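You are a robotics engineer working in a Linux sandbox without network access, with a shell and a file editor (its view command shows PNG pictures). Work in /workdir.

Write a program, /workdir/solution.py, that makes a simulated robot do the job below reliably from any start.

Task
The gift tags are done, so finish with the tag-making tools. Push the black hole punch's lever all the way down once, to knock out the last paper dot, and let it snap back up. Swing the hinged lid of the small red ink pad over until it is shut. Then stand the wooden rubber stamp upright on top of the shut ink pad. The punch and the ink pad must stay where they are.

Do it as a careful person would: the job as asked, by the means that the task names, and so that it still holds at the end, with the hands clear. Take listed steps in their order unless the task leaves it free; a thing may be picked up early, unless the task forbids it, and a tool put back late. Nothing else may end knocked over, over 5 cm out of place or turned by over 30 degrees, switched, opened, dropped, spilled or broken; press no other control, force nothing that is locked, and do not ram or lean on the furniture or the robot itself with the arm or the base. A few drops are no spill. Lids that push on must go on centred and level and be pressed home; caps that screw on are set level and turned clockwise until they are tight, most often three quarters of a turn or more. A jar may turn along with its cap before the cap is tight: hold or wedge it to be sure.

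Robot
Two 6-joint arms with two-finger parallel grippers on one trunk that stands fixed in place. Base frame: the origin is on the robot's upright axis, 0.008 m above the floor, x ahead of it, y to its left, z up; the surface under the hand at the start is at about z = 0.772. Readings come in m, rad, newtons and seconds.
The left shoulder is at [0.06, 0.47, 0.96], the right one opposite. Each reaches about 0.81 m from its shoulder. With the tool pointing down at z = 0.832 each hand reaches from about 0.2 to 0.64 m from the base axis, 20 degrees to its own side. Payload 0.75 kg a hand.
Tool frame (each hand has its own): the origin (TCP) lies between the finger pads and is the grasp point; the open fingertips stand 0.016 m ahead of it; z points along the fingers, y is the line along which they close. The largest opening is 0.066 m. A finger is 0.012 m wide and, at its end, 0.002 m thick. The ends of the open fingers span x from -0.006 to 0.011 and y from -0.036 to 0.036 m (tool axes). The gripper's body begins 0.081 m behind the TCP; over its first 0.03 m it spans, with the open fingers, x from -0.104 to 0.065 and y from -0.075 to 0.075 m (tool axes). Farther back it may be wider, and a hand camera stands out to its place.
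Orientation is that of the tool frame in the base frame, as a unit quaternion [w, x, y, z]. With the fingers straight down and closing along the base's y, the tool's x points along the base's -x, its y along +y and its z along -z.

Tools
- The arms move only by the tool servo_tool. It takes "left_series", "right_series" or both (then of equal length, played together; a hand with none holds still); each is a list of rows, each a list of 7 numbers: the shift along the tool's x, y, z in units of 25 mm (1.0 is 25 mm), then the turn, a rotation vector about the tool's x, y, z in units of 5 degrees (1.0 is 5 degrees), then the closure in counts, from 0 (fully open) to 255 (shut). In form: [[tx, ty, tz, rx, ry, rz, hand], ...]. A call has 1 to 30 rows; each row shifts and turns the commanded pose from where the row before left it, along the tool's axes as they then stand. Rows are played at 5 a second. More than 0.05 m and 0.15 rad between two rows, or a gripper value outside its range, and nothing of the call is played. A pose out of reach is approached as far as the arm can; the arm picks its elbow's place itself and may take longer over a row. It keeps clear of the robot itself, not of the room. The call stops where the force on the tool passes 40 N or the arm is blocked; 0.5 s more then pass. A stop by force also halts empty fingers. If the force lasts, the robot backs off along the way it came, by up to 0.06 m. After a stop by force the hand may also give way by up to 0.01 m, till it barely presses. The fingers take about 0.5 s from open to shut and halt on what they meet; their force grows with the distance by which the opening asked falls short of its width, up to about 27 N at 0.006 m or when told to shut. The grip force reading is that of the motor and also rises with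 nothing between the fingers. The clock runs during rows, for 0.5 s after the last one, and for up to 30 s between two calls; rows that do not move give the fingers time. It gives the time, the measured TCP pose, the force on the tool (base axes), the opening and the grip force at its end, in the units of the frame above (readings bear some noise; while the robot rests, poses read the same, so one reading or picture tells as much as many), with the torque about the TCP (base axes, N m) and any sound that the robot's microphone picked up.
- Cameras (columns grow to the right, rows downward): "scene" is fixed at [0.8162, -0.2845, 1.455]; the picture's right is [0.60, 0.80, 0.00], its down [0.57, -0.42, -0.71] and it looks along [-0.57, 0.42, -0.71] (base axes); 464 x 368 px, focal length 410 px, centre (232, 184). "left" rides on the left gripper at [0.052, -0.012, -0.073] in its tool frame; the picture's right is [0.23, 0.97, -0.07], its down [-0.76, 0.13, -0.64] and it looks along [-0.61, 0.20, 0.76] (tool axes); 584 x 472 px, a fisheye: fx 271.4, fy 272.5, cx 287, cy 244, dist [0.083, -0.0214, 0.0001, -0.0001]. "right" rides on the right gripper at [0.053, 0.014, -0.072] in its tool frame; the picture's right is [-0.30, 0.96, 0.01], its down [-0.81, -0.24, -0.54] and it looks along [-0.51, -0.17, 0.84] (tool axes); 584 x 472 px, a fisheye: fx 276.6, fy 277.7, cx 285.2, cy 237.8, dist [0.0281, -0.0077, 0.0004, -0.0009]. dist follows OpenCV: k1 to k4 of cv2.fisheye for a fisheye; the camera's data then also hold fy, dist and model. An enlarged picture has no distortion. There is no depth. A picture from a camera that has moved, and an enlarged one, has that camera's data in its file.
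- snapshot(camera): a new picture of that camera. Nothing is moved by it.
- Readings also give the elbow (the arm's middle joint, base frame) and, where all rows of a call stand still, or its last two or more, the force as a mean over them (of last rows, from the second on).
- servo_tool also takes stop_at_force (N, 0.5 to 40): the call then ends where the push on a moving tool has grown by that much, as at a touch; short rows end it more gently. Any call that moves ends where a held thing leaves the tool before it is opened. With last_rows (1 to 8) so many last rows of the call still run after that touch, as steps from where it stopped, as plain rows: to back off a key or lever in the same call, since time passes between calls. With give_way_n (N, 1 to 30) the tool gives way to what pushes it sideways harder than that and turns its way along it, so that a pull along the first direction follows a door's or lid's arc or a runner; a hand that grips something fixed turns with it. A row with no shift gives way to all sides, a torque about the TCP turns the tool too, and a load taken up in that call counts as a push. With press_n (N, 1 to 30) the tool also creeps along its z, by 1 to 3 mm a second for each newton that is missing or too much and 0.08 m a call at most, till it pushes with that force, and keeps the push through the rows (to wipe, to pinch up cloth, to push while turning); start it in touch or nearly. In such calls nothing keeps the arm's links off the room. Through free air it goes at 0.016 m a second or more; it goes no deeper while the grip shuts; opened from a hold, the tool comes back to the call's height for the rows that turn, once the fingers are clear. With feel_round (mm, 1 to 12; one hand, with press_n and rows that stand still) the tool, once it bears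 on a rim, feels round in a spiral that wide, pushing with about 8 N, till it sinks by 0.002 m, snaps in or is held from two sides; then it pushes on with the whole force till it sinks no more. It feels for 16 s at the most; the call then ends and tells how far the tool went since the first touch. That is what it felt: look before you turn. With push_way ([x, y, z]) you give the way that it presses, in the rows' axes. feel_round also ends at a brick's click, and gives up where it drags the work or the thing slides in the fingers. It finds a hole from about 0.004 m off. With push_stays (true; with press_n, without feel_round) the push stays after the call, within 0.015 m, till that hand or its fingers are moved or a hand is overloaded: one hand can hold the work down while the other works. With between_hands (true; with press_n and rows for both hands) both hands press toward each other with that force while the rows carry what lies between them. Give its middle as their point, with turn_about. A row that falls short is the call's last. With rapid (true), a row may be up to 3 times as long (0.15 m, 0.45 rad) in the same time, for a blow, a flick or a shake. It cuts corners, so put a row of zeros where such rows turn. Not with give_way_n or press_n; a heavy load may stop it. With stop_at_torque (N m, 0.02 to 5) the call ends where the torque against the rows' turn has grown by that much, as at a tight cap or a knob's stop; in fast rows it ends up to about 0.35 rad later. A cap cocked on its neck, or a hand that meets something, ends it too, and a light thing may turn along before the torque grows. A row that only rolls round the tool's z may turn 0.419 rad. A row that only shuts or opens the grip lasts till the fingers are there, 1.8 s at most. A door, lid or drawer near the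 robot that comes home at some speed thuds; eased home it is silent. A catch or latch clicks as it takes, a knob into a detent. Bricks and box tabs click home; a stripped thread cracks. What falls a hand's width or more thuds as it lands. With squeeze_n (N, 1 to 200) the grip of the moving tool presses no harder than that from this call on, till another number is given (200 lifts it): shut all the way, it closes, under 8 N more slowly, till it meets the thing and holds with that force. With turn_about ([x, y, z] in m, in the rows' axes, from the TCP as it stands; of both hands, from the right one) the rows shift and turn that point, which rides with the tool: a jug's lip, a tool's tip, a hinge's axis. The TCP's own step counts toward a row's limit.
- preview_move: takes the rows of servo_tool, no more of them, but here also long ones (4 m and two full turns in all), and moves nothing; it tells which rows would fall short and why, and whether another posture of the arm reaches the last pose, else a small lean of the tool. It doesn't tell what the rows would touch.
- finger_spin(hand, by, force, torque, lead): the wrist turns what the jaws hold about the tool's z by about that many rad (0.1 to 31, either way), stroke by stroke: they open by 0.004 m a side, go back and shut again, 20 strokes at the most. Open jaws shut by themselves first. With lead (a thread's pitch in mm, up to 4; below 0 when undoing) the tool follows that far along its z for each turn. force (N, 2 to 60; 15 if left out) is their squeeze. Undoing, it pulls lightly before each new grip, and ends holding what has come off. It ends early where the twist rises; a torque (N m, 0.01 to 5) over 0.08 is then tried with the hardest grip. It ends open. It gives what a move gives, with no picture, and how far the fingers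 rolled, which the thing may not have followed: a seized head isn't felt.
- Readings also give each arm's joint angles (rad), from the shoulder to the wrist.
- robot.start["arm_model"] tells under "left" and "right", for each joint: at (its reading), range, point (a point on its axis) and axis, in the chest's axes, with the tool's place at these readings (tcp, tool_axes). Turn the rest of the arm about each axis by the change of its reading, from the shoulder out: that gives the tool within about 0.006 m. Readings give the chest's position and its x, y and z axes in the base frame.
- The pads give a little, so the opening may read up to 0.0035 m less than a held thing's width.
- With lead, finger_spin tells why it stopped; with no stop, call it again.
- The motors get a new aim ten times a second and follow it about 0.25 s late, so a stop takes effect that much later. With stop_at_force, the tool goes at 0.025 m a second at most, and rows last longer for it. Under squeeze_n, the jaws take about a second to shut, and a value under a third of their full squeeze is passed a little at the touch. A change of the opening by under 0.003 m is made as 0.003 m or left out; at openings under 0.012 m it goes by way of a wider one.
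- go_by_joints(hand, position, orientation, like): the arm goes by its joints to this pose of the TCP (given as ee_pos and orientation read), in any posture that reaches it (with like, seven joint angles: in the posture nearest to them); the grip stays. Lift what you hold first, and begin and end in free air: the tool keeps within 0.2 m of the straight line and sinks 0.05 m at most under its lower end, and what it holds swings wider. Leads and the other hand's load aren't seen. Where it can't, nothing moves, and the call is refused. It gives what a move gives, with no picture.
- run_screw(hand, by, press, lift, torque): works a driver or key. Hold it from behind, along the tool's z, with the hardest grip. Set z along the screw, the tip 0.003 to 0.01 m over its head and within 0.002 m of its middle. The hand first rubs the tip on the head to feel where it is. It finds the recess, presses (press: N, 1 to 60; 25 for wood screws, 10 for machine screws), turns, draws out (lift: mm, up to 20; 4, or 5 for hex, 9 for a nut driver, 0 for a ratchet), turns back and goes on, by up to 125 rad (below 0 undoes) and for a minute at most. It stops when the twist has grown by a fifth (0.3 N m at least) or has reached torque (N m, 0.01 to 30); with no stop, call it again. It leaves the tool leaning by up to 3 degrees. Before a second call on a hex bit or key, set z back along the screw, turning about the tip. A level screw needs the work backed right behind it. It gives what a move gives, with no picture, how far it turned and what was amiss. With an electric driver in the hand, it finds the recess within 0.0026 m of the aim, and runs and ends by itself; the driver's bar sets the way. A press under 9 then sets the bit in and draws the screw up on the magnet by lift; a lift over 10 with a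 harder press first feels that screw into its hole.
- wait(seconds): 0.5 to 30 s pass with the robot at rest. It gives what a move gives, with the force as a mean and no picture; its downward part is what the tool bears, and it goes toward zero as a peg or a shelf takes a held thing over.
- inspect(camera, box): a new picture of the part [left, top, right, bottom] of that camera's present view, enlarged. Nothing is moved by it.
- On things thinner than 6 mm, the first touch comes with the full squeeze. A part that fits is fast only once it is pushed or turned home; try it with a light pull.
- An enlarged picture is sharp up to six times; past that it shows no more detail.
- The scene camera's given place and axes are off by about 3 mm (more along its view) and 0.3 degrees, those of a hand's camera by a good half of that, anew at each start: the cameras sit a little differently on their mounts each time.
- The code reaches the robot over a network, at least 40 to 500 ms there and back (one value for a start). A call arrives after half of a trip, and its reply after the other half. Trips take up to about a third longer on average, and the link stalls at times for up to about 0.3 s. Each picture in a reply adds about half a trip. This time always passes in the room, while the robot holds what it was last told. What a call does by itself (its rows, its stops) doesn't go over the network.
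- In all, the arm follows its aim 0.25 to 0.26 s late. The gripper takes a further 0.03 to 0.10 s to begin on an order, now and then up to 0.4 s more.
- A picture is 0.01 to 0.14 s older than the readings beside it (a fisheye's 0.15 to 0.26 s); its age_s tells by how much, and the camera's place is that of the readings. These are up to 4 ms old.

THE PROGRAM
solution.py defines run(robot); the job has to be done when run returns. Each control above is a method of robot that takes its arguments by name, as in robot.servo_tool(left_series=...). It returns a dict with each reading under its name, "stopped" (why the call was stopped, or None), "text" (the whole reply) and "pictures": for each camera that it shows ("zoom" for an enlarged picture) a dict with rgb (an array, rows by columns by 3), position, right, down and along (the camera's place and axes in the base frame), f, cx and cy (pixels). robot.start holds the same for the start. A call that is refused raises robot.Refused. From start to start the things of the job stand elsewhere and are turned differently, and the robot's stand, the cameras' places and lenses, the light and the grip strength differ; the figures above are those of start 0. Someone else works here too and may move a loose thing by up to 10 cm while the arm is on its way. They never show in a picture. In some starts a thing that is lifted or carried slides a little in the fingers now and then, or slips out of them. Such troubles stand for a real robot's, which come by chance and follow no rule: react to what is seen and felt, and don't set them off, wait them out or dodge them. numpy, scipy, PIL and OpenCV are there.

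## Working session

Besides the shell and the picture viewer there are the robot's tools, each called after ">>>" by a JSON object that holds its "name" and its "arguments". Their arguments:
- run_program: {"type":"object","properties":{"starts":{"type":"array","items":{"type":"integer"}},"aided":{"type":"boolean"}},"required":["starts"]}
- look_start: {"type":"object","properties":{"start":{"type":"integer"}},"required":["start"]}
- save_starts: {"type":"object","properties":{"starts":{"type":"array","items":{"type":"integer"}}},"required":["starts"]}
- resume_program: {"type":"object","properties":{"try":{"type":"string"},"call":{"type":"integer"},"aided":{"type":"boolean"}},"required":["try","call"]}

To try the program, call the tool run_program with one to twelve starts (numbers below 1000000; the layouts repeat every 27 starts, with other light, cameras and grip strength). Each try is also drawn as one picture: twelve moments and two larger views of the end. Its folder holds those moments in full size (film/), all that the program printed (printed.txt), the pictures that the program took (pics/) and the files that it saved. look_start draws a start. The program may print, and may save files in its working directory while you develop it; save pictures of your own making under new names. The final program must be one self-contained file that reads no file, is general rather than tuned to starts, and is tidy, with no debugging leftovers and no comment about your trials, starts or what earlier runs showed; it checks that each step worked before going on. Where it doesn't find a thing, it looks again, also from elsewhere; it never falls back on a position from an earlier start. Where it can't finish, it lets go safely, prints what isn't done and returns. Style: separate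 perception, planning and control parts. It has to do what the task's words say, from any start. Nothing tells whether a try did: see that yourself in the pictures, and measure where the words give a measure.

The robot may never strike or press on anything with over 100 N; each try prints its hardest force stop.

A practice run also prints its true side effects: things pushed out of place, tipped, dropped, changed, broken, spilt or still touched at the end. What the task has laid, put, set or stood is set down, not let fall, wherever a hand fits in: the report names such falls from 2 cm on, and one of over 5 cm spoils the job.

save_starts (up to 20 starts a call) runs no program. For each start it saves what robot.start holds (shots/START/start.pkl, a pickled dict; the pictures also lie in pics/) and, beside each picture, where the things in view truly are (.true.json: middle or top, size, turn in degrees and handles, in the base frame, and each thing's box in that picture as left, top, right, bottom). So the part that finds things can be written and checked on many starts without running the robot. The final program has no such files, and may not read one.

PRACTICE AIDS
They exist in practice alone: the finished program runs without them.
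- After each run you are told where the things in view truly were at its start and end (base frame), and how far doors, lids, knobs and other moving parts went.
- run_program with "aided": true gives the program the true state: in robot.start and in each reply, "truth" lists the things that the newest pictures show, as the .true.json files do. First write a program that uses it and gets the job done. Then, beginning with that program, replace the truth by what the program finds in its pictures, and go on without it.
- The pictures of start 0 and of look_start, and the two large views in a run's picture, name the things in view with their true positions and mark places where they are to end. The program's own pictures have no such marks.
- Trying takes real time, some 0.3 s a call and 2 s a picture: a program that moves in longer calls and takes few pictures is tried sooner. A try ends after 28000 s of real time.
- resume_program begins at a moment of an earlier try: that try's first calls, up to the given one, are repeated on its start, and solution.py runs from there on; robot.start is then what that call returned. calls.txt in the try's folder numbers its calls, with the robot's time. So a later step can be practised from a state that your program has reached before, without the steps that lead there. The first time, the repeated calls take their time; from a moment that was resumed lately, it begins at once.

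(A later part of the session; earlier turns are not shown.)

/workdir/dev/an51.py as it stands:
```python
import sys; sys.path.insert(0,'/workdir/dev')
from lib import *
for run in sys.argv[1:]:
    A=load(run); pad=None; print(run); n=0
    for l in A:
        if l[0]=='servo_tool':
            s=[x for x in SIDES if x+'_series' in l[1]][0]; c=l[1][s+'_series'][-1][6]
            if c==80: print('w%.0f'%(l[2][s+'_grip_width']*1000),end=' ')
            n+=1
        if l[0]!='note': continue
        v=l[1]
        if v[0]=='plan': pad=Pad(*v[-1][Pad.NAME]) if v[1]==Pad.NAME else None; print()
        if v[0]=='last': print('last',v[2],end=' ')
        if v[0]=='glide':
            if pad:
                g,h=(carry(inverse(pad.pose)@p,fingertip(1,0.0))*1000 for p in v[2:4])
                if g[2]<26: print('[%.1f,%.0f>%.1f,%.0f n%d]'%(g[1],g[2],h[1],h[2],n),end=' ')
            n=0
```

```bash
cd /workdir && python dev/an51.py 065_start2720 065_start2723
```

```text
065_start2720

[60.8,20>60.5,19 n17] last 0.3 [60.7,20>61.0,19 n5] [61.7,7>62.0,12 n5] [60.7,20>60.5,20 n1] last 4.3 [57.2,20>56.9,21 n2] [58.2,7>58.4,6 n1] w51 [56.5,18>56.5,16 n4] 
065_start2723

[54.7,20>54.0,20 n15] last 1.0 [54.2,20>54.7,20 n4] [55.2,7>55.7,10 n5] [54.2,20>54.9,20 n5] last 2.7 [53.9,20>53.6,21 n3] [54.9,7>55.2,10 n5] [55.1,20>55.5,20 n4] last 0.7 [55.6,20>55.3,20 n1] [56.6,7>56.3,10 n5] [54.4,20>54.7,21 n4] last 1.3 [52.5,20>52.6,21 n1] [53.5,7>53.4,14 n5] [54.9,20>54.8,20 n3] last 2.1 [58.4,20>58.2,20 n1] [59.4,7>58.9,6 n1] w51 [57.7,18>58.7,16 n4] 
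```

```bash
cd /workdir && cat dev/final.sh && bash dev/final.sh && awk 'length>120' solution.py | wc -l && python -m py_compile solution.py && wc -l solution.py && ls runs | tail -5
```

```text
cd /workdir; python - <<'P'
import glob
open('solution.py','w').write('\n\n\n'.join(open(f).read().strip('\n') for f in sorted(glob.glob('src/[0-5]*.py')))+'\n')
P
0
2070 solution.py
063_start2723
064_start2720
064_start2723
065_start2720
065_start2723
```

```bash
cd /workdir && cat src/55_job.py
```

```text
# ======================================================================================
# The job
# ======================================================================================

class Job:
    """The three steps, each planned from fresh pictures and checked when it is done."""

    def __init__(self, robot):
        self.arms = left, right = [Arm(robot, side) for side in SIDES]
        left.partner, right.partner = right, left
        self.rests = {arm: rest_posture(arm.linkage, robot.start["pictures"]["scene"]) for arm in self.arms}
        self.eyes = Eyes(robot, self.arms)
        self.refusal = robot.Refused
        self.things, self.lookalikes, self.missed = {}, None, set()
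        self.pressed, self.lifted = False, False
        self.tours, self.pinches = itertools.count(), itertools.count()

    # ---- Moving about ----

    def goal_pose(self, arm):
        return self.eyes.calibration.true_pose(arm.linkage, arm.goal)

    def solids(self):
        return [solid for thing in self.things.values() for solid in thing.solids()]

    def travel(self, arm, joints):
        """Take the arm to a posture, round the things and the other arm. A thing not yet found may be anywhere."""
        if np.abs(joints - arm.goal).max() < 0.01:
            return
        arm.regain_aim()
        arm.unlearn()
        unknown = [block((0.24, 0.7), (-0.5, 0.5), (0.7, TABLE_GUESS + 0.11))] if len(self.things) < 3 else []
        room = Room(self.eyes.table.height if self.eyes.table else TABLE_GUESS,
                    unknown + self.solids() + self.eyes.arm_solids(arm.partner))
        pose_of = partial(self.eyes.calibration.true_pose, arm.linkage)
        arm.follow(route(arm.goal, joints, pose_of, room, arm.opening), BRISK)

    def travel_to(self, arm, pose):
        self.travel(arm, self.eyes.calibration.joints_for(arm.linkage, pose, arm.linkage.solve(pose)))

    def glide(self, arm, poses, pace, within=None, push=0.0):
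        """Take the hand through these true poses in straight lines; with `within`, precisely to the last."""
        last, path = self.goal_pose(arm), [arm.goal]
        for pose in poses:
            twist = twist_between(last, pose)
            count = int(max(np.linalg.norm(twist[:3]) / 0.02, np.linalg.norm(twist[3:]) / 0.1)) + 1
            for share in np.linspace(0, 1, count + 1)[1:]:
                path.append(self.eyes.calibration.joints_for(arm.linkage, nudged(last, share * twist), path[-1]))
            last = pose
        arm.follow(path[1:], pace, push)
        if within:
            arm.settle(within)

    def feel_down(self, arm, step, count):
        """Lower the hand in small steps till it no longer follows. Tells whether it met something."""
        for _ in range(count):
            before = arm.read_pose[2, 3]
            self.glide(arm, [shifted(self.goal_pose(arm), -step * UP)], CREEPING)
            if abs(before - arm.read_pose[2, 3]) < 0.4 * step and arm.shortfall()[2] < -0.001:
                return True
        return False

    def back_off(self, arm):
        """Take a hand that is down among the things back along its fingers."""
        arm.ease()
        pose = self.goal_pose(arm)
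        if self.eyes.table and pose[2, 3] < self.eyes.table.height + 0.1:
            back = -pose[:3, 2]
            self.glide(arm, [shifted(pose, 0.015 * back), shifted(pose, 0.04 * back + 0.03 * UP)], CAREFUL)

    def withdraw(self):
        for arm in sorted(self.arms, key=lambda arm: -arm.read_pose[2, 3]):
            self.travel(arm, self.rests[arm])
            arm.set_grip(OPEN)

    def let_go(self):
        """Set down what is held, and take both hands off the things."""
        for arm in self.arms:
            if arm.holds_stamp():
                arm.regain_aim()
                self.feel_down(arm, 0.004, 25)
                arm.set_grip(OPEN)
            elif arm.holds_lid():
                arm.ease()
                arm.set_grip(AJAR)
        for arm in sorted(self.arms, key=lambda arm: arm.push):
            self.back_off(arm)
        self.withdraw()

    # ---- Looking ----

    def tour(self):
        """The scene camera's overview, and each hand camera's shots from a few new viewpoints."""
        self.withdraw()
        shots, round_number = [], next(self.tours)
        for arm in self.arms:
            for joints in viewpoints(arm.linkage, round_number):
                self.travel(arm, joints)
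                shots.append(self.eyes.shoot(arm))
            self.travel(arm, self.rests[arm])
        return self.eyes.overview(), shots

    def find(self, like, evidence, finder=find):
        return finder(like, evidence, [] if isinstance(like, Punch) else [self.things[Punch]])

    def survey(self):
        """Look the whole table over and find all three things. The scene camera's picture
        is the newest, so it must not speak against what the others show."""
        evidence = self.eyes.take_in(*self.tour())
        for kind, measured in ((Punch, with_size), (Stamp, None), (Pad, with_lid)):
            like = self.things.get(kind) or kind(frame(np.eye(3), [0.45, 0.0, self.eyes.table.height]))
            thing = self.find(like, evidence, find_fallen if kind is Stamp and self.lifted else find)
            if thing is None or support(thing, evidence[:1]) < -0.1:
                raise Trouble(f"the {kind.NAME} is nowhere to be seen")
            self.things[kind] = measured(thing, evidence) if measured else thing
            evidence = [each.without(self.things[kind]) for each in evidence]
        self.lookalikes = lookalikes(evidence)

    def look_again(self, arm, kind):
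        """Measure one thing from close by, and see whether the others are where they were.
        Another that was missed from here before has since been found by a survey, which counts more."""
        close = self.eyes.look(arm, self.things[kind].place)
        wide = close[:1] + self.eyes.look_round([thing.place for thing in self.things.values()])
        for each, thing in self.things.items():
            if each is kind or doubtful(thing, wide):
                found = (self.find(thing, close) if each is kind else None) or self.find(thing, wide)
                if found and np.linalg.norm(found.place - thing.place) < 0.13:
                    self.things[each] = found
                elif each is kind or (gone(thing, wide) and (each, kind) not in self.missed):
                    self.missed.add((each, kind))
                    raise Trouble(f"the {each.NAME} is no longer where it was")
            wide = [picture.without(self.things[each]) for picture in wide]

    def last_look(self, arm, kind):
        """The thing as it lies just before the fingers touch it; it must not have been moved."""
        thing = self.things[kind]
        evidence = self.eyes.look(arm, thing.place)
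        seen = fit(thing, evidence, SLIDING / 2)
        if strayed(seen, thing, evidence):
            raise Trouble(f"the {kind.NAME} is no longer where it was")
        return seen

    def planner(self):
        return Planner(self.arms, self.things, self.eyes.table)

    def approach(self, kind, plan):
        """Make a plan and take its first move's arm to where that begins; plan anew for as
        long as things turn out to have been moved meanwhile."""
        for _ in range(5):
            before, planned = dict(self.things), plan(self.planner())
            if not planned:
                raise Trouble(f"the hands cannot get at the {kind.NAME}")
            arm = planned[0].arm
            self.travel(arm.partner, self.rests[arm.partner])
            self.travel_to(arm, planned[0].path(self.things[kind])[0])
            self.look_again(arm, kind)
            if all(self.things[each].distance_from(thing) < 0.012 for each, thing in before.items()):
                return planned
        raise Trouble("the things do not stay put")

    # ---- The steps ----

    def press_punch(self):
        if not self.pressed:
            move, = self.approach(Punch, Planner.press)
            self.press_lever(move.arm, *move.path(self.things[Punch]))
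            evidence = self.eyes.look(move.arm, self.things[Punch].place)
        else:
            evidence = self.eyes.take_in(*self.tour())
        if with_swing(self.things[Punch], evidence).swing > 0.6 * Punch.FULL_SWING:
            raise Trouble("the lever has not come back up")

    def press_lever(self, arm, over, near, bottom):
        """Push harder and harder till the lever yields no more, then let it spring back."""
        arm.set_grip(SHUT)
        self.glide(arm, [near], CAREFUL, within=0.002)
        self.last_look(arm, Punch)
        self.glide(arm, [bottom], CREEPING, push=8.0)
        heights = [np.inf] * 3 + [arm.read_pose[2, 3]]
        try:
            while arm.push < 25 or heights[-4] - heights[-1] > 0.0007 or not self.pressed:
                if arm.push > 45 or (np.linalg.norm(arm.force) > 35 and heights[-3] - heights[-1] < 0.001):
                    break
                arm.follow([arm.goal], CREEPING, push=arm.push + 3.0)
                heights.append(arm.read_pose[2, 3])
                self.pressed = arm.shortfall()[2] > -0.005
        except Stopped:
            pass
        self.glide(arm, [near, over], BRISK)
        arm.set_grip(OPEN)
        if not self.pressed:
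            raise Trouble("the lever did not go all the way down")

    def shut_lid(self):
        if not self.things[Pad].shut:
            if self.planner().stamp_aside():
                self.move_stamp(*self.approach(Stamp, Planner.stamp_aside))
            if self.things[Pad].caught and next(self.pinches) % 5 < 4 and self.planner().pinch():
                self.pinch_lid(*self.approach(Pad, Planner.pinch))
            self.swing_lid(*self.approach(Pad, Planner.lid))
            self.things[Pad] = replace(self.things[Pad], swing=Pad.FULL_SWING)
            evidence = self.eyes.take_in(*self.tour())
            pad = with_lid(self.things[Pad], evidence)
            if strayed(pad, self.things[Pad], evidence):
                raise Trouble("the ink pad has shifted")
            self.things[Pad] = pad
            if not pad.shut:
                raise Trouble("the lid is still open")
        self.things[Pad] = replace(self.things[Pad], swing=Pad.FULL_SWING)

    def pinch_lid(self, move, swing):
        """Take the flat lid by its long edges and turn it out of its catch, while the table holds the case."""
        half_way, turned, out, away = self.take_lid(move)
        arm, pad = move.arm, self.things[Pad]
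        self.glide(arm, [half_way, turned], CREEPING, push=4.0)
        while arm.shortfall()[2] < -0.005 and arm.push < 20 and np.linalg.norm(arm.force) < 30:
            arm.follow([arm.goal], CREEPING, push=arm.push + 3.0)
        arm.ease()
        arm.set_grip(AJAR)
        self.free_finger(arm, replace(pad, swing=swing), turned, out)
        self.glide(arm, [away], CAREFUL)
        arm.set_grip(OPEN)
        self.things[Pad] = replace(pad, swing=swing - 0.03)
        if with_lid(self.things[Pad], self.eyes.look(arm, pad.place)).caught:
            raise Trouble("the lid is still in its catch")

    def take_lid(self, move):
        """Get the fingers round the lid, if need be a little to either side. They close only part way
        till they feel it, so that a miss does not drag the pad. Gives the rest of the path."""
        arm = move.arm
        for aside in 0.0012 * np.array([0, -1, 1, -2, 2]):
            arm.set_grip(AJAR)
            self.glide(arm, move.path(self.things[Pad])[:2], CAREFUL, within=0.0012)
            self.things[Pad] = pad = self.last_look(arm, Pad)
            _, near, at_gap, down, *rest = (shifted(pose, aside * pad.pose[:3, 1]) for pose in move.path(pad))
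            self.glide(arm, [near], CREEPING, within=0.0007)
            self.glide(arm, [at_gap, down], CREEPING, within=0.0015)
            if arm.shortfall()[2] > -0.003:
                arm.set_grip(NARROW)
            if arm.holds_lid():
                arm.set_grip(SHUT)
                return rest
            arm.unlearn()
        raise Trouble("the fingers have missed the lid")

    def free_finger(self, arm, pad, inside, out):
        """Draw the finger out of the gap. If the pad comes along, lower it and rock the finger loose."""
        wedged = inverse(self.eyes.hand_pose(arm)) @ pad.pose
        for _ in range(6):
            self.glide(arm, [out], INCHING, within=0.003)
            evidence = self.eyes.look(arm, pad.place)
            seen = best_of([pad, replace(pad, pose=self.eyes.hand_pose(arm) @ wedged)], evidence, SLIDING)
            if seen.place[2] < pad.place[2] + 0.002:
                return
            low = shifted(inside, 0.003 * UP)
            for pose in [low, *self.planner().rocking(arm, low), low]:
                self.glide(arm, [pose], CREEPING, within=0.002)
        raise Trouble("the ink pad clings to the finger")

    def swing_lid(self, lift, hold, release):
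        """The lid's hinge is stiffer than the light pad can stand up to, so the other hand holds
        the pad: hard and near the hinge at first, then at its front, out of the lid's way."""
        pad, arm = self.things[Pad], lift.arm
        if hold:
            over, near_rear, rear, near_front, front, away = hold.path(pad)
            self.hold_pad(hold.arm, over, near_rear, rear, 28.0 if pad.caught else 10.0)
        self.glide(arm, lift.path(pad)[:BESIDE + 1], CAREFUL, within=0.0012)
        self.things[Pad] = pad = self.last_look(arm, Pad)
        poses = lift.path(pad)
        self.glide(arm, [poses[DOWN]], CREEPING, within=0.001)
        if hold:
            self.raise_lid(arm, poses)
            if pad.caught:
                hold.arm.ease()
                self.glide(hold.arm, [near_rear, near_front, front], CREEPING)
                hold.arm.follow([hold.arm.goal], CREEPING, push=10.0)
            self.glide(arm, poses[FREED:release + 1], CREEPING)
            hold.arm.ease()
            self.glide(hold.arm, [near_front, away], CAREFUL)
            self.things[Pad] = replace(pad, swing=lid_swing_at(release))
            self.travel(hold.arm, self.rests[hold.arm])
            hold.arm.set_grip(OPEN)
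        self.glide(arm, poses[release:HOME + 1], INCHING)
        self.feel_down(arm, 0.0015, 5)
        self.glide(arm, poses[-1:], CAREFUL)

    def raise_lid(self, arm, poses):
        """Get under the lid and lift it well clear of its catch, as hard as the held pad allows."""
        resting = arm.partner.read_pose[2, 3]
        self.glide(arm, poses[UNDER:FREED + 1], CREEPING)
        while arm.shortfall()[2] > 0.008:
            if arm.push < -11 or arm.partner.read_pose[2, 3] > resting + 0.004:
                self.glide(arm, poses[FREED:BESIDE:-1], CREEPING)
                raise Trouble("the lid does not come out of its catch")
            arm.follow([arm.goal], CREEPING, push=arm.push - 2.0)
        arm.ease()
        self.things[Pad] = pad = replace(self.things[Pad], swing=max(self.things[Pad].swing, lid_swing_at(FREED)))
        seen = with_lid(pad, self.eyes.look(arm, pad.place))
        if seen.caught or seen.distance_from(pad) > 0.008:
            raise Trouble("the lid has not followed the finger")

    def hold_pad(self, arm, over, near, on, push):
        arm.set_grip(SHUT)
        self.travel_to(arm, over)
        self.eyes.fix(*self.eyes.shoot(arm))
        self.glide(arm, [near], CAREFUL, within=0.0015)
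        self.glide(arm, [on], CREEPING)
        arm.follow([arm.goal], CREEPING, push=min(push, 19.0))
        while arm.push < push and np.linalg.norm(arm.force) < 30:
            arm.follow([arm.goal], CREEPING, push=arm.push + 3.0)

    def stamp_stands(self):
        stamp, pad = self.things[Stamp], self.things[Pad]
        x, y, z = carry(inverse(pad.pose), stamp.place) - pad.TOP
        return stamp.tilt < 0.15 and abs(x) < 0.014 and abs(y) < 0.011 and abs(z) < 0.007

    def stand_stamp(self):
        """Move the stamp till it is seen to stand on the pad with the hands clear."""
        for _ in range(5):
            if self.stamp_stands():
                return
            self.move_stamp(*self.approach(Stamp, Planner.stamp_to_pad))
            self.withdraw()
            if doubtful(self.things[Stamp], self.eyes.look_round([self.things[Stamp].place])):
                self.survey()
        raise Trouble("the stamp does not stand on the ink pad")

    def move_stamp(self, pick, goal):
        stamp, arm = self.things[Stamp], pick.arm
        arm.set_grip(NARROW if stamp.lies else OPEN)
        for pose in pick.path(stamp)[1:]:
            self.glide(arm, [pose], CAREFUL)
            self.last_look(arm, Stamp)
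        arm.settle(0.0015)
        arm.set_grip(SHUT)
        if not arm.holds_stamp():
            arm.set_grip(OPEN)
            raise Trouble("the fingers have missed the stamp")
        hand = self.eyes.hand_pose(arm)
        held = inverse(hand) @ stamp.pose
        self.things[Stamp], self.lifted = replace(stamp, pose=goal), True
        self.eyes.table.lookalikes = self.lookalikes
        self.glide(arm, carry_path(hand, goal, stamp)[:-2], CAREFUL)
        evidence = self.eyes.look(arm, goal[:3, 3])
        hand = self.eyes.hand_pose(arm)
        stamp = in_hand(replace(stamp, pose=hand @ held), hand, evidence)
        if not arm.holds_stamp() or gone(stamp, evidence):
            raise Trouble("the stamp has slipped out of the fingers")
        if self.things[Pad].shut and gone(self.things[Pad], [each.without(stamp) for each in evidence]):
            raise Trouble("the ink pad is no longer where it was")
        goal = frame(upright(stamp.pose[:3, :3], goal[2, :3]), goal[:3, 3])
        down = carry_path(hand, goal, stamp)[-2]
        self.glide(arm, [shifted(down, 0.008 * UP)], CREEPING, within=0.002)
        self.glide(arm, [shifted(down, 0.001 * UP)], CREEPING)
        if not self.feel_down(arm, 0.0025, 8):
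            raise Trouble("the stamp has met nothing to stand on")
        arm.set_grip(OPEN)
        self.glide(arm, carry_path(hand, goal, stamp)[-1:], CAREFUL)
        evidence = self.eyes.look(arm, goal[:3, 3])
        self.things[Stamp] = best_of([replace(stamp, pose=goal)], evidence, SLIDING)
        if gone(self.things[Stamp], evidence):
            raise Trouble("the stamp has not stayed where it was put")


def persevere(job, step):
    """Try a step a few times, with the hands clear and a new look round in between.
    Gives the last trouble, or None once the step has worked."""
    trouble = None
    for _ in range(8):
        try:
            if trouble and step != job.survey:
                job.survey()
            step()
            return None
        except (Trouble, job.refusal) as error:
            trouble = error
            print(f"Trouble: {error}.")
        try:
            job.let_go()
        except (Trouble, job.refusal) as error:
            print(f"Trouble in letting go: {error}.")
    return trouble


def run(robot):
    job = Job(robot)
    steps = [("finding the things", job.survey), ("pressing the hole punch", job.press_punch),
             ("shutting the ink pad", job.shut_lid), ("standing the stamp on the ink pad", job.stand_stamp)]
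    for number, (_, step) in enumerate(steps):
        if persevere(job, step):
            print("Not done: " + "; ".join(name for name, _ in steps[number:]) + ".")
            return
    print("Done: the punch was pressed once, and the stamp stands on the shut ink pad.")
```

>>> {"name": "run_program", "arguments": {"starts": [2724,2725,2726,2727,2728,2729,2730,2731,2732,2733,2734,2735]}}

```text
start 2724: the program ran to its end; ended at 374 s after 186 calls; force stops 0; side effects: none; picture: runs/066_start2724/film.png
truly, at the start (base frame, m): hole punch lever middle [0.458, 0.152, 0.831], turned to -0.0 degrees (shut 0.0, open 16.0); ink pad lid middle [0.452, 0.039, 0.787], turned to -0.0 degrees (shut 0.0, open 180.0); rubber stamp middle [0.406, -0.189, 0.816], turned 105.0 degrees; red ink pad middle [0.396, 0.045, 0.785], turned -97.0 degrees; hole punch middle [0.465, 0.145, 0.794], turned -133.0 degrees; fox card middle [0.571, -0.138, 0.777], turned -68.0 degrees; greeting card middle [0.63, 0.163, 0.777], turned -105.0 degrees; paper hat cutout middle [0.591, -0.102, 0.778], turned 127.0 degrees; patterned paper sheet middle [0.654, 0.335, 0.777], its own corners [[0.599, 0.409, 0.777], [0.579, 0.281, 0.777], [0.708, 0.261, 0.777], [0.728, 0.389, 0.777]], 100% lying open; frosted paper sprig middle [0.616, -0.168, 0.777], turned 41.0 degrees; plywood sledge shape middle [0.631, -0.077, 0.779], turned 65.0 degrees; paper poinsettia middle [0.634, -0.074, 0.777], turned 58.0 degrees; paper deer cutout middle [0.638, -0.188, 0.778], turned 19.0 degrees; paper baubles cutout middle [0.643, -0.113, 0.778], turned -135.0 degrees; foam tape roll middle [0.624, -0.009, 0.781], turned -95.0 degrees; paper poinsettia middle [0.652, -0.06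, 0.777], turned -19.0 degrees
truly, at the end (base frame, m): hole punch lever middle [0.458, 0.152, 0.831], turned to -0.0 degrees (shut 0.0, open 16.0); ink pad lid middle [0.397, 0.046, 0.792], turned to 180.0 degrees (shut 0.0, open 180.0); rubber stamp middle [0.397, 0.048, 0.833], turned 84.0 degrees; red ink pad middle [0.396, 0.046, 0.785], turned -98.0 degrees; fox card middle [0.571, -0.138, 0.777], turned -68.0 degrees; hole punch middle [0.465, 0.145, 0.794], turned -132.0 degrees
truly, parts that move: hole punch lever turns from 0 (shut) to 16 (open) degrees: -0 at the start, -0 to 16 on the way, -0 at the end; ink pad lid turns from 0 (shut) to 180 (open) degrees: -0 at the start, -0 to 180 on the way, 180 at the end
Trouble: the ink pad has shifted.
Done: the punch was pressed once, and the stamp stands on the shut ink pad.

start 2725: the program ran to its end; ended at 395 s after 190 calls; force stops 0; side effects: none; picture: runs/066_start2725/film.png
truly, at the start (base frame, m): hole punch lever middle [0.454, 0.08, 0.835], turned to -0.0 degrees (shut 0.0, open 16.0); ink pad lid middle [0.471, -0.089, 0.79], turned to -0.0 degrees (shut 0.0, open 180.0); rubber stamp middle [0.436, -0.237, 0.818], turned 136.0 degrees; red ink pad middle [0.444, -0.04, 0.787], turned -151.0 degrees; hole punch middle [0.464, 0.08, 0.798], turned -89.0 degrees; paper hat cutout middle [0.585, -0.163, 0.78], turned 134.0 degrees; fox card middle [0.572, -0.278, 0.78], turned -65.0 degrees; plywood sledge shape middle [0.631, -0.141, 0.782], turned 68.0 degrees; foam tape roll middle [0.621, -0.073, 0.784], turned -92.0 degrees; frosted paper sprig middle [0.621, -0.232, 0.779], turned 44.0 degrees; paper poinsettia middle [0.634, -0.138, 0.779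], turned 61.0 degrees; greeting card middle [0.619, 0.09, 0.779], turned -31.0 degrees; paper baubles cutout middle [0.645, -0.176, 0.781], turned -133.0 degrees; paper deer cutout middle [0.643, -0.251, 0.78], turned 21.0 degrees; paper poinsettia middle [0.651, -0.123, 0.78], turned -16.0 degrees
truly, at the end (base frame, m): hole punch lever middle [0.454, 0.08, 0.835], turned to -0.0 degrees (shut 0.0, open 16.0); ink pad lid middle [0.446, -0.037, 0.794], turned to 180.0 degrees (shut 0.0, open 180.0); rubber stamp middle [0.448, -0.036, 0.835], turned -152.0 degrees; red ink pad middle [0.446, -0.036, 0.787], turned -151.0 degrees; hole punch middle [0.465, 0.08, 0.798], turned -89.0 degrees; fox card middle [0.572, -0.278, 0.78], turned -65.0 degrees; paper hat cutout middle [0.585, -0.163, 0.78], turned 134.0 degrees
truly, parts that move: hole punch lever turns from 0 (shut) to 16 (open) degrees: -0 at the start, -0 to 16 on the way, -0 at the end; ink pad lid turns from 0 (shut) to 180 (open) degrees: -0 at the start, -0 to 180 on the way, 180 at the end
Trouble: the ink pad has shifted.
Done: the punch was pressed once, and the stamp stands on the shut ink pad.

start 2726: the program ran to its end; ended at 512 s after 214 calls; force stops 0; side effects: none; picture: runs/066_start2726/film.png
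truly, at the start (base frame, m): hole punch lever middle [0.484, 0.134, 0.842], turned to -0.0 degrees (shut 0.0, open 16.0); ink pad lid middle [0.533, 0.026, 0.797], turned to -0.0 degrees (shut 0.0, open 180.0); rubber stamp middle [0.469, -0.225, 0.825], turned 145.0 degrees; red ink pad middle [0.532, -0.03, 0.794], turned -1.0 degrees; hole punch middle [0.494, 0.132, 0.805], turned -102.0 degrees; fox card middle [0.573, -0.177, 0.787], turned -34.0 degrees; paper hat cutout middle [0.593, -0.12, 0.787], turned 103.0 degrees
truly, at the end (base frame, m): hole punch lever middle [0.484, 0.135, 0.842], turned to -0.0 degrees (shut 0.0, open 16.0); ink pad lid middle [0.537, -0.03, 0.802], turned to 180.0 degrees (shut 0.0, open 180.0); rubber stamp middle [0.536, -0.031, 0.843], turned -177.0 degrees; red ink pad middle [0.537, -0.032, 0.794], turned 0.0 degrees; hole punch middle [0.494, 0.133, 0.805], turned -102.0 degrees; fox card middle [0.573, -0.177, 0.787], turned -34.0 degrees
truly, parts that move: hole punch lever turns from 0 (shut) to 16 (open) degrees: -0 at the start, -0 to 16 on the way, -0 at the end; ink pad lid turns from 0 (shut) to 180 (open) degrees: -0 at the start, -0 to 180 on the way, 180 at the end
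Trouble: the lid is still in its catch.
Trouble: the ink pad has shifted.
Done: the punch was pressed once, and the stamp stands on the shut ink pad.

start 2727: the program ran to its end; ended at 331 s after 156 calls; force stops 0; side effects: none; picture: runs/066_start2727/film.png
truly, at the start (base frame, m): hole punch lever middle [0.469, 0.212, 0.826], turned to -0.0 degrees (shut 0.0, open 16.0); ink pad lid middle [0.375, 0.037, 0.783], turned to -0.0 degrees (shut 0.0, open 180.0); rubber stamp middle [0.566, -0.07, 0.811], turned 119.0 degrees; red ink pad middle [0.423, 0.008, 0.78], turned 58.0 degrees; hole punch middle [0.478, 0.216, 0.79], turned -63.0 degrees; fox card middle [0.625, -0.077, 0.773], turned -68.0 degrees; paper hat cutout middle [0.614, 0.007, 0.773], turned 100.0 degrees; frosted paper sprig middle [0.654, -0.069, 0.772], turned 47.0 degrees; paper deer cutout middle [0.678, -0.087, 0.773], turned 25.0 degrees; plywood sledge shape middle [0.659, 0.022, 0.775], turned 71.0 degrees; paper baubles cutout middle [0.675, -0.012, 0.774], turned -129.0 degrees; paper poinsettia middle [0.661, 0.025, 0.772], turned 64.0 degrees; foam tape roll middle [0.645, 0.089, 0.777], turned -88.0 degrees; paper leaf middle [0.703, -0.042, 0.773], turned -34.0 degrees; paper snowball cutout middle [0.693, 0.0, 0.773], turned 13.0 degrees; paper poinsettia middle [0.678, 0.041, 0.773], turned -13.0 degrees
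truly, at the end (base frame, m): hole punch lever middle [0.469, 0.212, 0.826], turned to -0.0 degrees (shut 0.0, open 16.0); ink pad lid middle [0.424, 0.01, 0.787], turned to 180.0 degrees (shut 0.0, open 180.0); rubber stamp middle [0.427, 0.009, 0.828], turned 61.0 degrees; red ink pad middle [0.426, 0.009, 0.78], turned 59.0 degrees; hole punch middle [0.478, 0.216, 0.79], turned -63.0 degrees
truly, parts that move: hole punch lever turns from 0 (shut) to 16 (open) degrees: -0 at the start, -0 to 16 on the way, -0 at the end; ink pad lid turns from 0 (shut) to 180 (open) degrees: -0 at the start, -0 to 180 on the way, 180 at the end
Done: the punch was pressed once, and the stamp stands on the shut ink pad.

start 2728: the program ran to its end; ended at 376 s after 163 calls; force stops 0; side effects: none; picture: runs/066_start2728/film.png
truly, at the start (base frame, m): hole punch lever middle [0.425, 0.182, 0.84], turned to -0.0 degrees (shut 0.0, open 16.0); ink pad lid middle [0.417, -0.065, 0.793], turned to -0.0 degrees (shut 0.0, open 180.0); rubber stamp middle [0.345, -0.027, 0.821], turned 75.0 degrees; red ink pad middle [0.441, -0.116, 0.79], turned 26.0 degrees; hole punch middle [0.43, 0.191, 0.801], turned -32.0 degrees; foam tape roll middle [0.596, 0.065, 0.787], turned -89.0 degrees; greeting card middle [0.573, 0.228, 0.783], turned -89.0 degrees; paper hat cutout middle [0.578, -0.026, 0.783], turned 61.0 degrees; fox card middle [0.556, -0.071, 0.783], turned -78.0 degrees; plywood sledge shape middle [0.609, -0.002, 0.785], turned 70.0 degrees; paper poinsettia middle [0.612, 0.001, 0.783], turned 64.0 degrees; paper poinsettia middle [0.628, 0.017, 0.783], turned -14.0 degrees; paper baubles cutout middle [0.625, -0.037, 0.784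], turned -130.0 degrees; paper poinsettia middle [0.643, -0.004, 0.783], turned -1.0 degrees; frosted paper sprig middle [0.603, -0.094, 0.783], turned 46.0 degrees; small paper poinsettia middle [0.654, -0.024, 0.784], turned 89.0 degrees
truly, at the end (base frame, m): hole punch lever middle [0.425, 0.182, 0.84], turned to -0.0 degrees (shut 0.0, open 16.0); ink pad lid middle [0.444, -0.115, 0.798], turned to 180.0 degrees (shut 0.0, open 180.0); rubber stamp middle [0.446, -0.114, 0.839], turned 27.0 degrees; red ink pad middle [0.445, -0.116, 0.79], turned 27.0 degrees; hole punch middle [0.43, 0.191, 0.801], turned -32.0 degrees; greeting card middle [0.573, 0.228, 0.783], turned -89.0 degrees; clear wrapper middle [0.591, -0.423, 0.788], its own corners [[0.557, -0.42, 0.783], [0.565, -0.444, 0.783], [0.624, -0.42, 0.783], [0.619, -0.405, 0.783]], 72% lying open; patterned paper sheet middle [0.591, 0.41, 0.783], its own corners [[0.53, 0.479, 0.783], [0.523, 0.349, 0.783], [0.652, 0.342, 0.783], [0.659, 0.472, 0.783]], 100% lying open
truly, parts that move: hole punch lever turns from 0 (shut) to 16 (open) degrees: -0 at the start, -0 to 16 on the way, -0 at the end; ink pad lid turns from 0 (shut) to 180 (open) degrees: -0 at the start, -0 to 180 on the way, 180 at the end
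Done: the punch was pressed once, and the stamp stands on the shut ink pad.

start 2729: the program ran to its end; ended at 335 s after 156 calls; force stops 0; side effects: none; picture: runs/066_start2729/film.png
truly, at the start (base frame, m): hole punch lever middle [0.503, 0.187, 0.829], turned to -0.0 degrees (shut 0.0, open 16.0); ink pad lid middle [0.284, 0.037, 0.784], turned to -0.0 degrees (shut 0.0, open 180.0); rubber stamp middle [0.57, -0.218, 0.813], turned -174.0 degrees; red ink pad middle [0.332, 0.008, 0.782], turned 59.0 degrees; fox card middle [0.582, -0.157, 0.774], turned 152.0 degrees; paper hat cutout middle [0.613, -0.037, 0.775], turned 82.0 degrees; hole punch middle [0.512, 0.189, 0.792], turned -79.0 degrees; frosted paper sprig middle [0.645, -0.121, 0.774], turned 41.0 degrees; paper deer cutout middle [0.666, -0.141, 0.775], turned 19.0 degrees; plywood sledge shape middle [0.659, -0.03, 0.776], turned 65.0 degrees; paper baubles cutout middle [0.672, -0.066, 0.775], turned -135.0 degrees; paper poinsettia middle [0.662, -0.027, 0.774], turned 58.0 degrees; foam tape roll middle [0.653, 0.038, 0.779], turned -95.0 degrees
truly, at the end (base frame, m): hole punch lever middle [0.503, 0.187, 0.829], turned to -0.0 degrees (shut 0.0, open 16.0); ink pad lid middle [0.332, 0.007, 0.789], turned to 180.0 degrees (shut 0.0, open 180.0); rubber stamp middle [0.332, 0.006, 0.83], turned -122.0 degrees; red ink pad middle [0.333, 0.007, 0.782], turned 58.0 degrees; hole punch middle [0.513, 0.189, 0.792], turned -79.0 degrees; fox card middle [0.582, -0.157, 0.774], turned 152.0 degrees
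truly, parts that move: hole punch lever turns from 0 (shut) to 16 (open) degrees: -0 at the start, -0 to 16 on the way, -0 at the end; ink pad lid turns from 0 (shut) to 180 (open) degrees: -0 at the start, -0 to 180 on the way, 180 at the end
Done: the punch was pressed once, and the stamp stands on the shut ink pad.

start 2730: the program ran to its end; ended at 478 s after 194 calls; force stops 0; side effects: none; picture: runs/066_start2730/film.png
truly, at the start (base frame, m): hole punch lever middle [0.507, 0.183, 0.846], turned to -0.0 degrees (shut 0.0, open 16.0); ink pad lid middle [0.458, 0.106, 0.799], turned to -0.0 degrees (shut 0.0, open 180.0); rubber stamp middle [0.458, -0.244, 0.827], turned -143.0 degrees; red ink pad middle [0.434, 0.055, 0.796], turned -25.0 degrees; fox card middle [0.559, -0.131, 0.789], turned -179.0 degrees; paper hat cutout middle [0.621, -0.054, 0.789], turned 144.0 degrees; frosted paper sprig middle [0.649, -0.128, 0.788], turned 40.0 degrees; paper deer cutout middle [0.67, -0.149, 0.789], turned 17.0 degrees; plywood sledge shape middle [0.665, -0.037, 0.791], turned 64.0 degrees; paper baubles cutout middle [0.677, -0.074, 0.79], turned -137.0 degrees; paper poinsettia middle [0.668, -0.035, 0.788], turned 57.0 degrees; hole punch middle [0.517, 0.18, 0.807], turned -105.0 degrees; foam tape roll middle [0.66, 0.031, 0.793], turned -96.0 degrees; paper poinsettia middle [0.687, -0.021, 0.789], turned -20.0 degrees; paper poinsettia middle [0.699, -0.044, 0.789], turned -7.0 degrees; small paper poinsettia middle [0.707, -0.065, 0.789], turned 82.0 degrees
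truly, at the end (base frame, m): hole punch lever middle [0.507, 0.183, 0.846], turned to -0.0 degrees (shut 0.0, open 16.0); ink pad lid middle [0.435, 0.053, 0.803], turned to 180.0 degrees (shut 0.0, open 180.0); rubber stamp middle [0.436, 0.053, 0.845], turned 155.0 degrees; red ink pad middle [0.435, 0.052, 0.796], turned -25.0 degrees; hole punch middle [0.517, 0.18, 0.807], turned -105.0 degrees; fox card middle [0.559, -0.131, 0.789], turned -179.0 degrees; clear wrapper middle [0.598, -0.453, 0.794], its own corners [[0.564, -0.446, 0.788], [0.569, -0.471, 0.788], [0.631, -0.454, 0.788], [0.628, -0.439, 0.789]], 72% lying open
truly, parts that move: hole punch lever turns from 0 (shut) to 16 (open) degrees: -0 at the start, -0 to 16 on the way, -0 at the end; ink pad lid turns from 0 (shut) to 180 (open) degrees: -0 at the start, -0 to 180 on the way, 180 at the end
Trouble: the ink pad has shifted.
Done: the punch was pressed once, and the stamp stands on the shut ink pad.

start 2731: the program ran to its end; ended at 348 s after 168 calls; force stops 0; side effects: none; picture: runs/066_start2731/film.png
truly, at the start (base frame, m): hole punch lever middle [0.435, 0.173, 0.843], turned to -0.0 degrees (shut 0.0, open 16.0); ink pad lid middle [0.414, 0.057, 0.799], turned to -0.0 degrees (shut 0.0, open 180.0); rubber stamp middle [0.414, -0.281, 0.827], turned -38.0 degrees; red ink pad middle [0.386, 0.009, 0.796], turned -30.0 degrees; hole punch middle [0.444, 0.167, 0.806], turned -123.0 degrees; fox card middle [0.56, -0.141, 0.789], turned -22.0 degrees; paper hat cutout middle [0.572, -0.067, 0.789], turned 91.0 degrees; frosted paper sprig middle [0.604, -0.139, 0.788], turned 42.0 degrees; plywood sledge shape middle [0.616, -0.048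, 0.79], turned 66.0 degrees; paper deer cutout middle [0.626, -0.159, 0.789], turned 20.0 degrees; paper poinsettia middle [0.619, -0.046, 0.788], turned 59.0 degrees; paper baubles cutout middle [0.629, -0.084, 0.789], turned -134.0 degrees; foam tape roll middle [0.607, 0.019, 0.793], turned -93.0 degrees; paper poinsettia middle [0.637, -0.031, 0.789], turned -18.0 degrees; paper snowball cutout middle [0.649, -0.073, 0.788], turned 8.0 degrees; paper poinsettia middle [0.65, -0.053, 0.788], turned -5.0 degrees
truly, at the end (base frame, m): hole punch lever middle [0.435, 0.173, 0.843], turned to -0.0 degrees (shut 0.0, open 16.0); ink pad lid middle [0.387, 0.011, 0.803], turned to 180.0 degrees (shut 0.0, open 180.0); rubber stamp middle [0.386, 0.013, 0.844], turned -31.0 degrees; red ink pad middle [0.387, 0.01, 0.796], turned -32.0 degrees; hole punch middle [0.444, 0.167, 0.806], turned -123.0 degrees; fox card middle [0.56, -0.141, 0.789], turned -22.0 degrees; clear wrapper middle [0.568, -0.467, 0.793], its own corners [[0.534, -0.461, 0.788], [0.541, -0.486, 0.788], [0.601, -0.466, 0.788], [0.597, -0.451, 0.788]], 72% lying open; greeting card middle [0.605, 0.181, 0.788], turned -110.0 degrees
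truly, parts that move: hole punch lever turns from 0 (shut) to 16 (open) degrees: -0 at the start, -0 to 16 on the way, -0 at the end; ink pad lid turns from 0 (shut) to 180 (open) degrees: -0 at the start, -0 to 180 on the way, 180 at the end
Done: the punch was pressed once, and the stamp stands on the shut ink pad.

start 2732: the program ran to its end; ended at 432 s after 199 calls; force stops 0; side effects: none; picture: runs/066_start2732/film.png
truly, at the start (base frame, m): hole punch lever middle [0.43, 0.212, 0.831], turned to -0.0 degrees (shut 0.0, open 16.0); ink pad lid middle [0.402, 0.104, 0.786], turned to -0.0 degrees (shut 0.0, open 180.0); rubber stamp middle [0.456, -0.187, 0.814], turned -178.0 degrees; red ink pad middle [0.35, 0.083, 0.783], turned -69.0 degrees; hole punch middle [0.44, 0.216, 0.793], turned -70.0 degrees; greeting card middle [0.577, 0.26, 0.775], turned -90.0 degrees; patterned paper sheet middle [0.588, 0.434, 0.776], its own corners [[0.525, 0.501, 0.776], [0.521, 0.371, 0.775], [0.651, 0.367, 0.775], [0.655, 0.497, 0.775]], 100% lying open; foam tape roll middle [0.6, 0.089, 0.78], turned -88.0 degrees; fox card middle [0.557, -0.043, 0.776], turned 90.0 degrees; paper hat cutout middle [0.574, -0.003, 0.776], turned 114.0 degrees; paper poinsettia middle [0.617, 0.025, 0.775], turned 65.0 degrees; plywood sledge shape middle [0.615, 0.022, 0.778], turned 72.0 degrees; paper poinsettia middle [0.634, 0.041, 0.776], turned -12.0 degrees
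truly, at the end (base frame, m): hole punch lever middle [0.43, 0.212, 0.831], turned to -0.0 degrees (shut 0.0, open 16.0); ink pad lid middle [0.355, 0.08, 0.79], turned to 180.0 degrees (shut 0.0, open 180.0); rubber stamp middle [0.353, 0.076, 0.832], turned 114.0 degrees; red ink pad middle [0.354, 0.08, 0.783], turned -67.0 degrees; hole punch middle [0.44, 0.216, 0.793], turned -71.0 degrees; patterned paper sheet middle [0.588, 0.434, 0.776], its own corners [[0.525, 0.501, 0.776], [0.521, 0.371, 0.775], [0.651, 0.367, 0.775], [0.655, 0.497, 0.775]], 100% lying open; greeting card middle [0.577, 0.26, 0.775], turned -90.0 degrees; clear wrapper middle [0.606, -0.399, 0.781], its own corners [[0.572, -0.396, 0.775], [0.58, -0.42, 0.775], [0.639, -0.395, 0.775], [0.634, -0.381, 0.776]], 72% lying open
truly, parts that move: hole punch lever turns from 0 (shut) to 16 (open) degrees: -0 at the start, -0 to 16 on the way, -0 at the end; ink pad lid turns from 0 (shut) to 180 (open) degrees: -0 at the start, -0 to 180 on the way, 180 at the end
Done: the punch was pressed once, and the stamp stands on the shut ink pad.

start 2733: the program ran to its end; ended at 344 s after 164 calls; force stops 0; side effects: none; picture: runs/066_start2733/film.png
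truly, at the start (base frame, m): hole punch lever middle [0.43, 0.233, 0.844], turned to -0.0 degrees (shut 0.0, open 16.0); ink pad lid middle [0.316, -0.053, 0.8], turned to -0.0 degrees (shut 0.0, open 180.0); rubber stamp middle [0.396, -0.231, 0.828], turned 47.0 degrees; red ink pad middle [0.355, -0.094, 0.797], turned 44.0 degrees; hole punch middle [0.439, 0.236, 0.807], turned -72.0 degrees; fox card middle [0.543, -0.037, 0.79], turned -36.0 degrees; paper hat cutout middle [0.57, -0.008, 0.79], turned 135.0 degrees; foam tape roll middle [0.595, 0.084, 0.794], turned -92.0 degrees; plywood sledge shape middle [0.605, 0.016, 0.791], turned 68.0 degrees; paper poinsettia middle [0.608, 0.019, 0.789], turned 61.0 degrees; paper poinsettia middle [0.625, 0.034, 0.79], turned -16.0 degrees; paper baubles cutout middle [0.619, -0.019, 0.79], turned -132.0 degrees; frosted paper sprig middle [0.595, -0.075, 0.789], turned 44.0 degrees; paper poinsettia middle [0.639, 0.012, 0.79], turned -3.0 degrees; paper snowball cutout middle [0.638, -0.008, 0.789], turned 10.0 degrees; small paper poinsettia middle [0.648, -0.008, 0.79], turned 86.0 degrees
truly, at the end (base frame, m): hole punch lever middle [0.429, 0.233, 0.844], turned to -0.0 degrees (shut 0.0, open 16.0); ink pad lid middle [0.357, -0.093, 0.804], turned to 180.0 degrees (shut 0.0, open 180.0); rubber stamp middle [0.357, -0.094, 0.845], turned 42.0 degrees; red ink pad middle [0.358, -0.095, 0.797], turned 43.0 degrees; hole punch middle [0.439, 0.236, 0.807], turned -72.0 degrees; clear wrapper middle [0.568, -0.404, 0.794], its own corners [[0.534, -0.399, 0.789], [0.541, -0.423, 0.789], [0.601, -0.402, 0.789], [0.597, -0.387, 0.79]], 72% lying open; greeting card middle [0.594, 0.252, 0.789],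 turned -82.0 degrees; patterned paper sheet middle [0.606, 0.429, 0.789], its own corners [[0.548, 0.5, 0.789], [0.535, 0.371, 0.789], [0.664, 0.358, 0.789], [0.677, 0.487, 0.789]], 100% lying open
truly, parts that move: hole punch lever turns from 0 (shut) to 16 (open) degrees: -0 at the start, -0 to 16 on the way, -0 at the end; ink pad lid turns from 0 (shut) to 180 (open) degrees: -0 at the start, -0 to 180 on the way, 180 at the end
Done: the punch was pressed once, and the stamp stands on the shut ink pad.

start 2734: the program ran to its end; ended at 387 s after 164 calls; force stops 0; side effects: none; picture: runs/066_start2734/film.png
truly, at the start (base frame, m): hole punch lever middle [0.532, 0.161, 0.826], turned to -0.0 degrees (shut 0.0, open 16.0); ink pad lid middle [0.357, -0.046, 0.781], turned to -0.0 degrees (shut 0.0, open 180.0); rubber stamp middle [0.597, -0.197, 0.81], turned -49.0 degrees; red ink pad middle [0.407, -0.072, 0.779], turned 63.0 degrees; hole punch middle [0.536, 0.152, 0.789], turned -155.0 degrees; fox card middle [0.634, -0.158, 0.771], turned -61.0 degrees; greeting card middle [0.683, 0.159, 0.771], turned -89.0 degrees; paper hat cutout middle [0.645, -0.093, 0.772], turned 90.0 degrees; foam tape roll middle [0.686, -0.013, 0.775], turned -95.0 degrees; frosted paper sprig middle [0.676, -0.171, 0.771], turned 40.0 degrees; plywood sledge shape middle [0.692, -0.081, 0.773], turned 64.0 degrees; paper poinsettia middle [0.695, -0.078, 0.771], turned 57.0 degrees
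truly, at the end (base frame, m): hole punch lever middle [0.532, 0.161, 0.826], turned to -0.0 degrees (shut 0.0, open 16.0); ink pad lid middle [0.408, -0.071, 0.786], turned to 180.0 degrees (shut 0.0, open 180.0); rubber stamp middle [0.41, -0.071, 0.827], turned -116.0 degrees; red ink pad middle [0.409, -0.071, 0.779], turned 63.0 degrees; hole punch middle [0.536, 0.152, 0.789], turned -155.0 degrees
truly, parts that move: hole punch lever turns from 0 (shut) to 16 (open) degrees: -0 at the start, -0 to 16 on the way, -0 at the end; ink pad lid turns from 0 (shut) to 180 (open) degrees: -0 at the start, -0 to 180 on the way, 180 at the end
Done: the punch was pressed once, and the stamp stands on the shut ink pad.

start 2735: the program ran to its end; ended at 344 s after 173 calls; force stops 0; side effects: none; picture: runs/066_start2735/film.png
truly, at the start (base frame, m): hole punch lever middle [0.477, 0.149, 0.828], turned to -0.0 degrees (shut 0.0, open 16.0); ink pad lid middle [0.412, -0.032, 0.783], turned to -0.0 degrees (shut 0.0, open 180.0); rubber stamp middle [0.474, -0.156, 0.812], turned -162.0 degrees; red ink pad middle [0.451, 0.008, 0.781], turned 136.0 degrees; hole punch middle [0.486, 0.146, 0.791], turned -108.0 degrees; fox card middle [0.573, -0.202, 0.773], turned -22.0 degrees; greeting card middle [0.626, 0.167, 0.773], turned -38.0 degrees; paper hat cutout middle [0.601, -0.102, 0.773], turned 157.0 degrees; foam tape roll middle [0.63, -0.008, 0.777], turned -93.0 degrees; frosted paper sprig middle [0.626, -0.166, 0.773], turned 42.0 degrees; plywood sledge shape middle [0.638, -0.076, 0.775], turned 66.0 degrees; paper poinsettia middle [0.642, -0.073, 0.773], turned 59.0 degrees; paper deer cutout middle [0.648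, -0.186, 0.774], turned 20.0 degrees; paper baubles cutout middle [0.652, -0.111, 0.774], turned -134.0 degrees; paper poinsettia middle [0.659, -0.058, 0.773], turned -18.0 degrees
truly, at the end (base frame, m): hole punch lever middle [0.477, 0.149, 0.828], turned to -0.0 degrees (shut 0.0, open 16.0); ink pad lid middle [0.455, 0.009, 0.788], turned to 180.0 degrees (shut 0.0, open 180.0); rubber stamp middle [0.455, 0.011, 0.829], turned 138.0 degrees; red ink pad middle [0.456, 0.01, 0.781], turned 137.0 degrees; hole punch middle [0.486, 0.146, 0.791], turned -108.0 degrees; fox card middle [0.573, -0.202, 0.773], turned -22.0 degrees
truly, parts that move: hole punch lever turns from 0 (shut) to 16 (open) degrees: -0 at the start, -0 to 16 on the way, -0 at the end; ink pad lid turns from 0 (shut) to 180 (open) degrees: -0 at the start, -0 to 180 on the way, 180 at the end
Done: the punch was pressed once, and the stamp stands on the shut ink pad.
```

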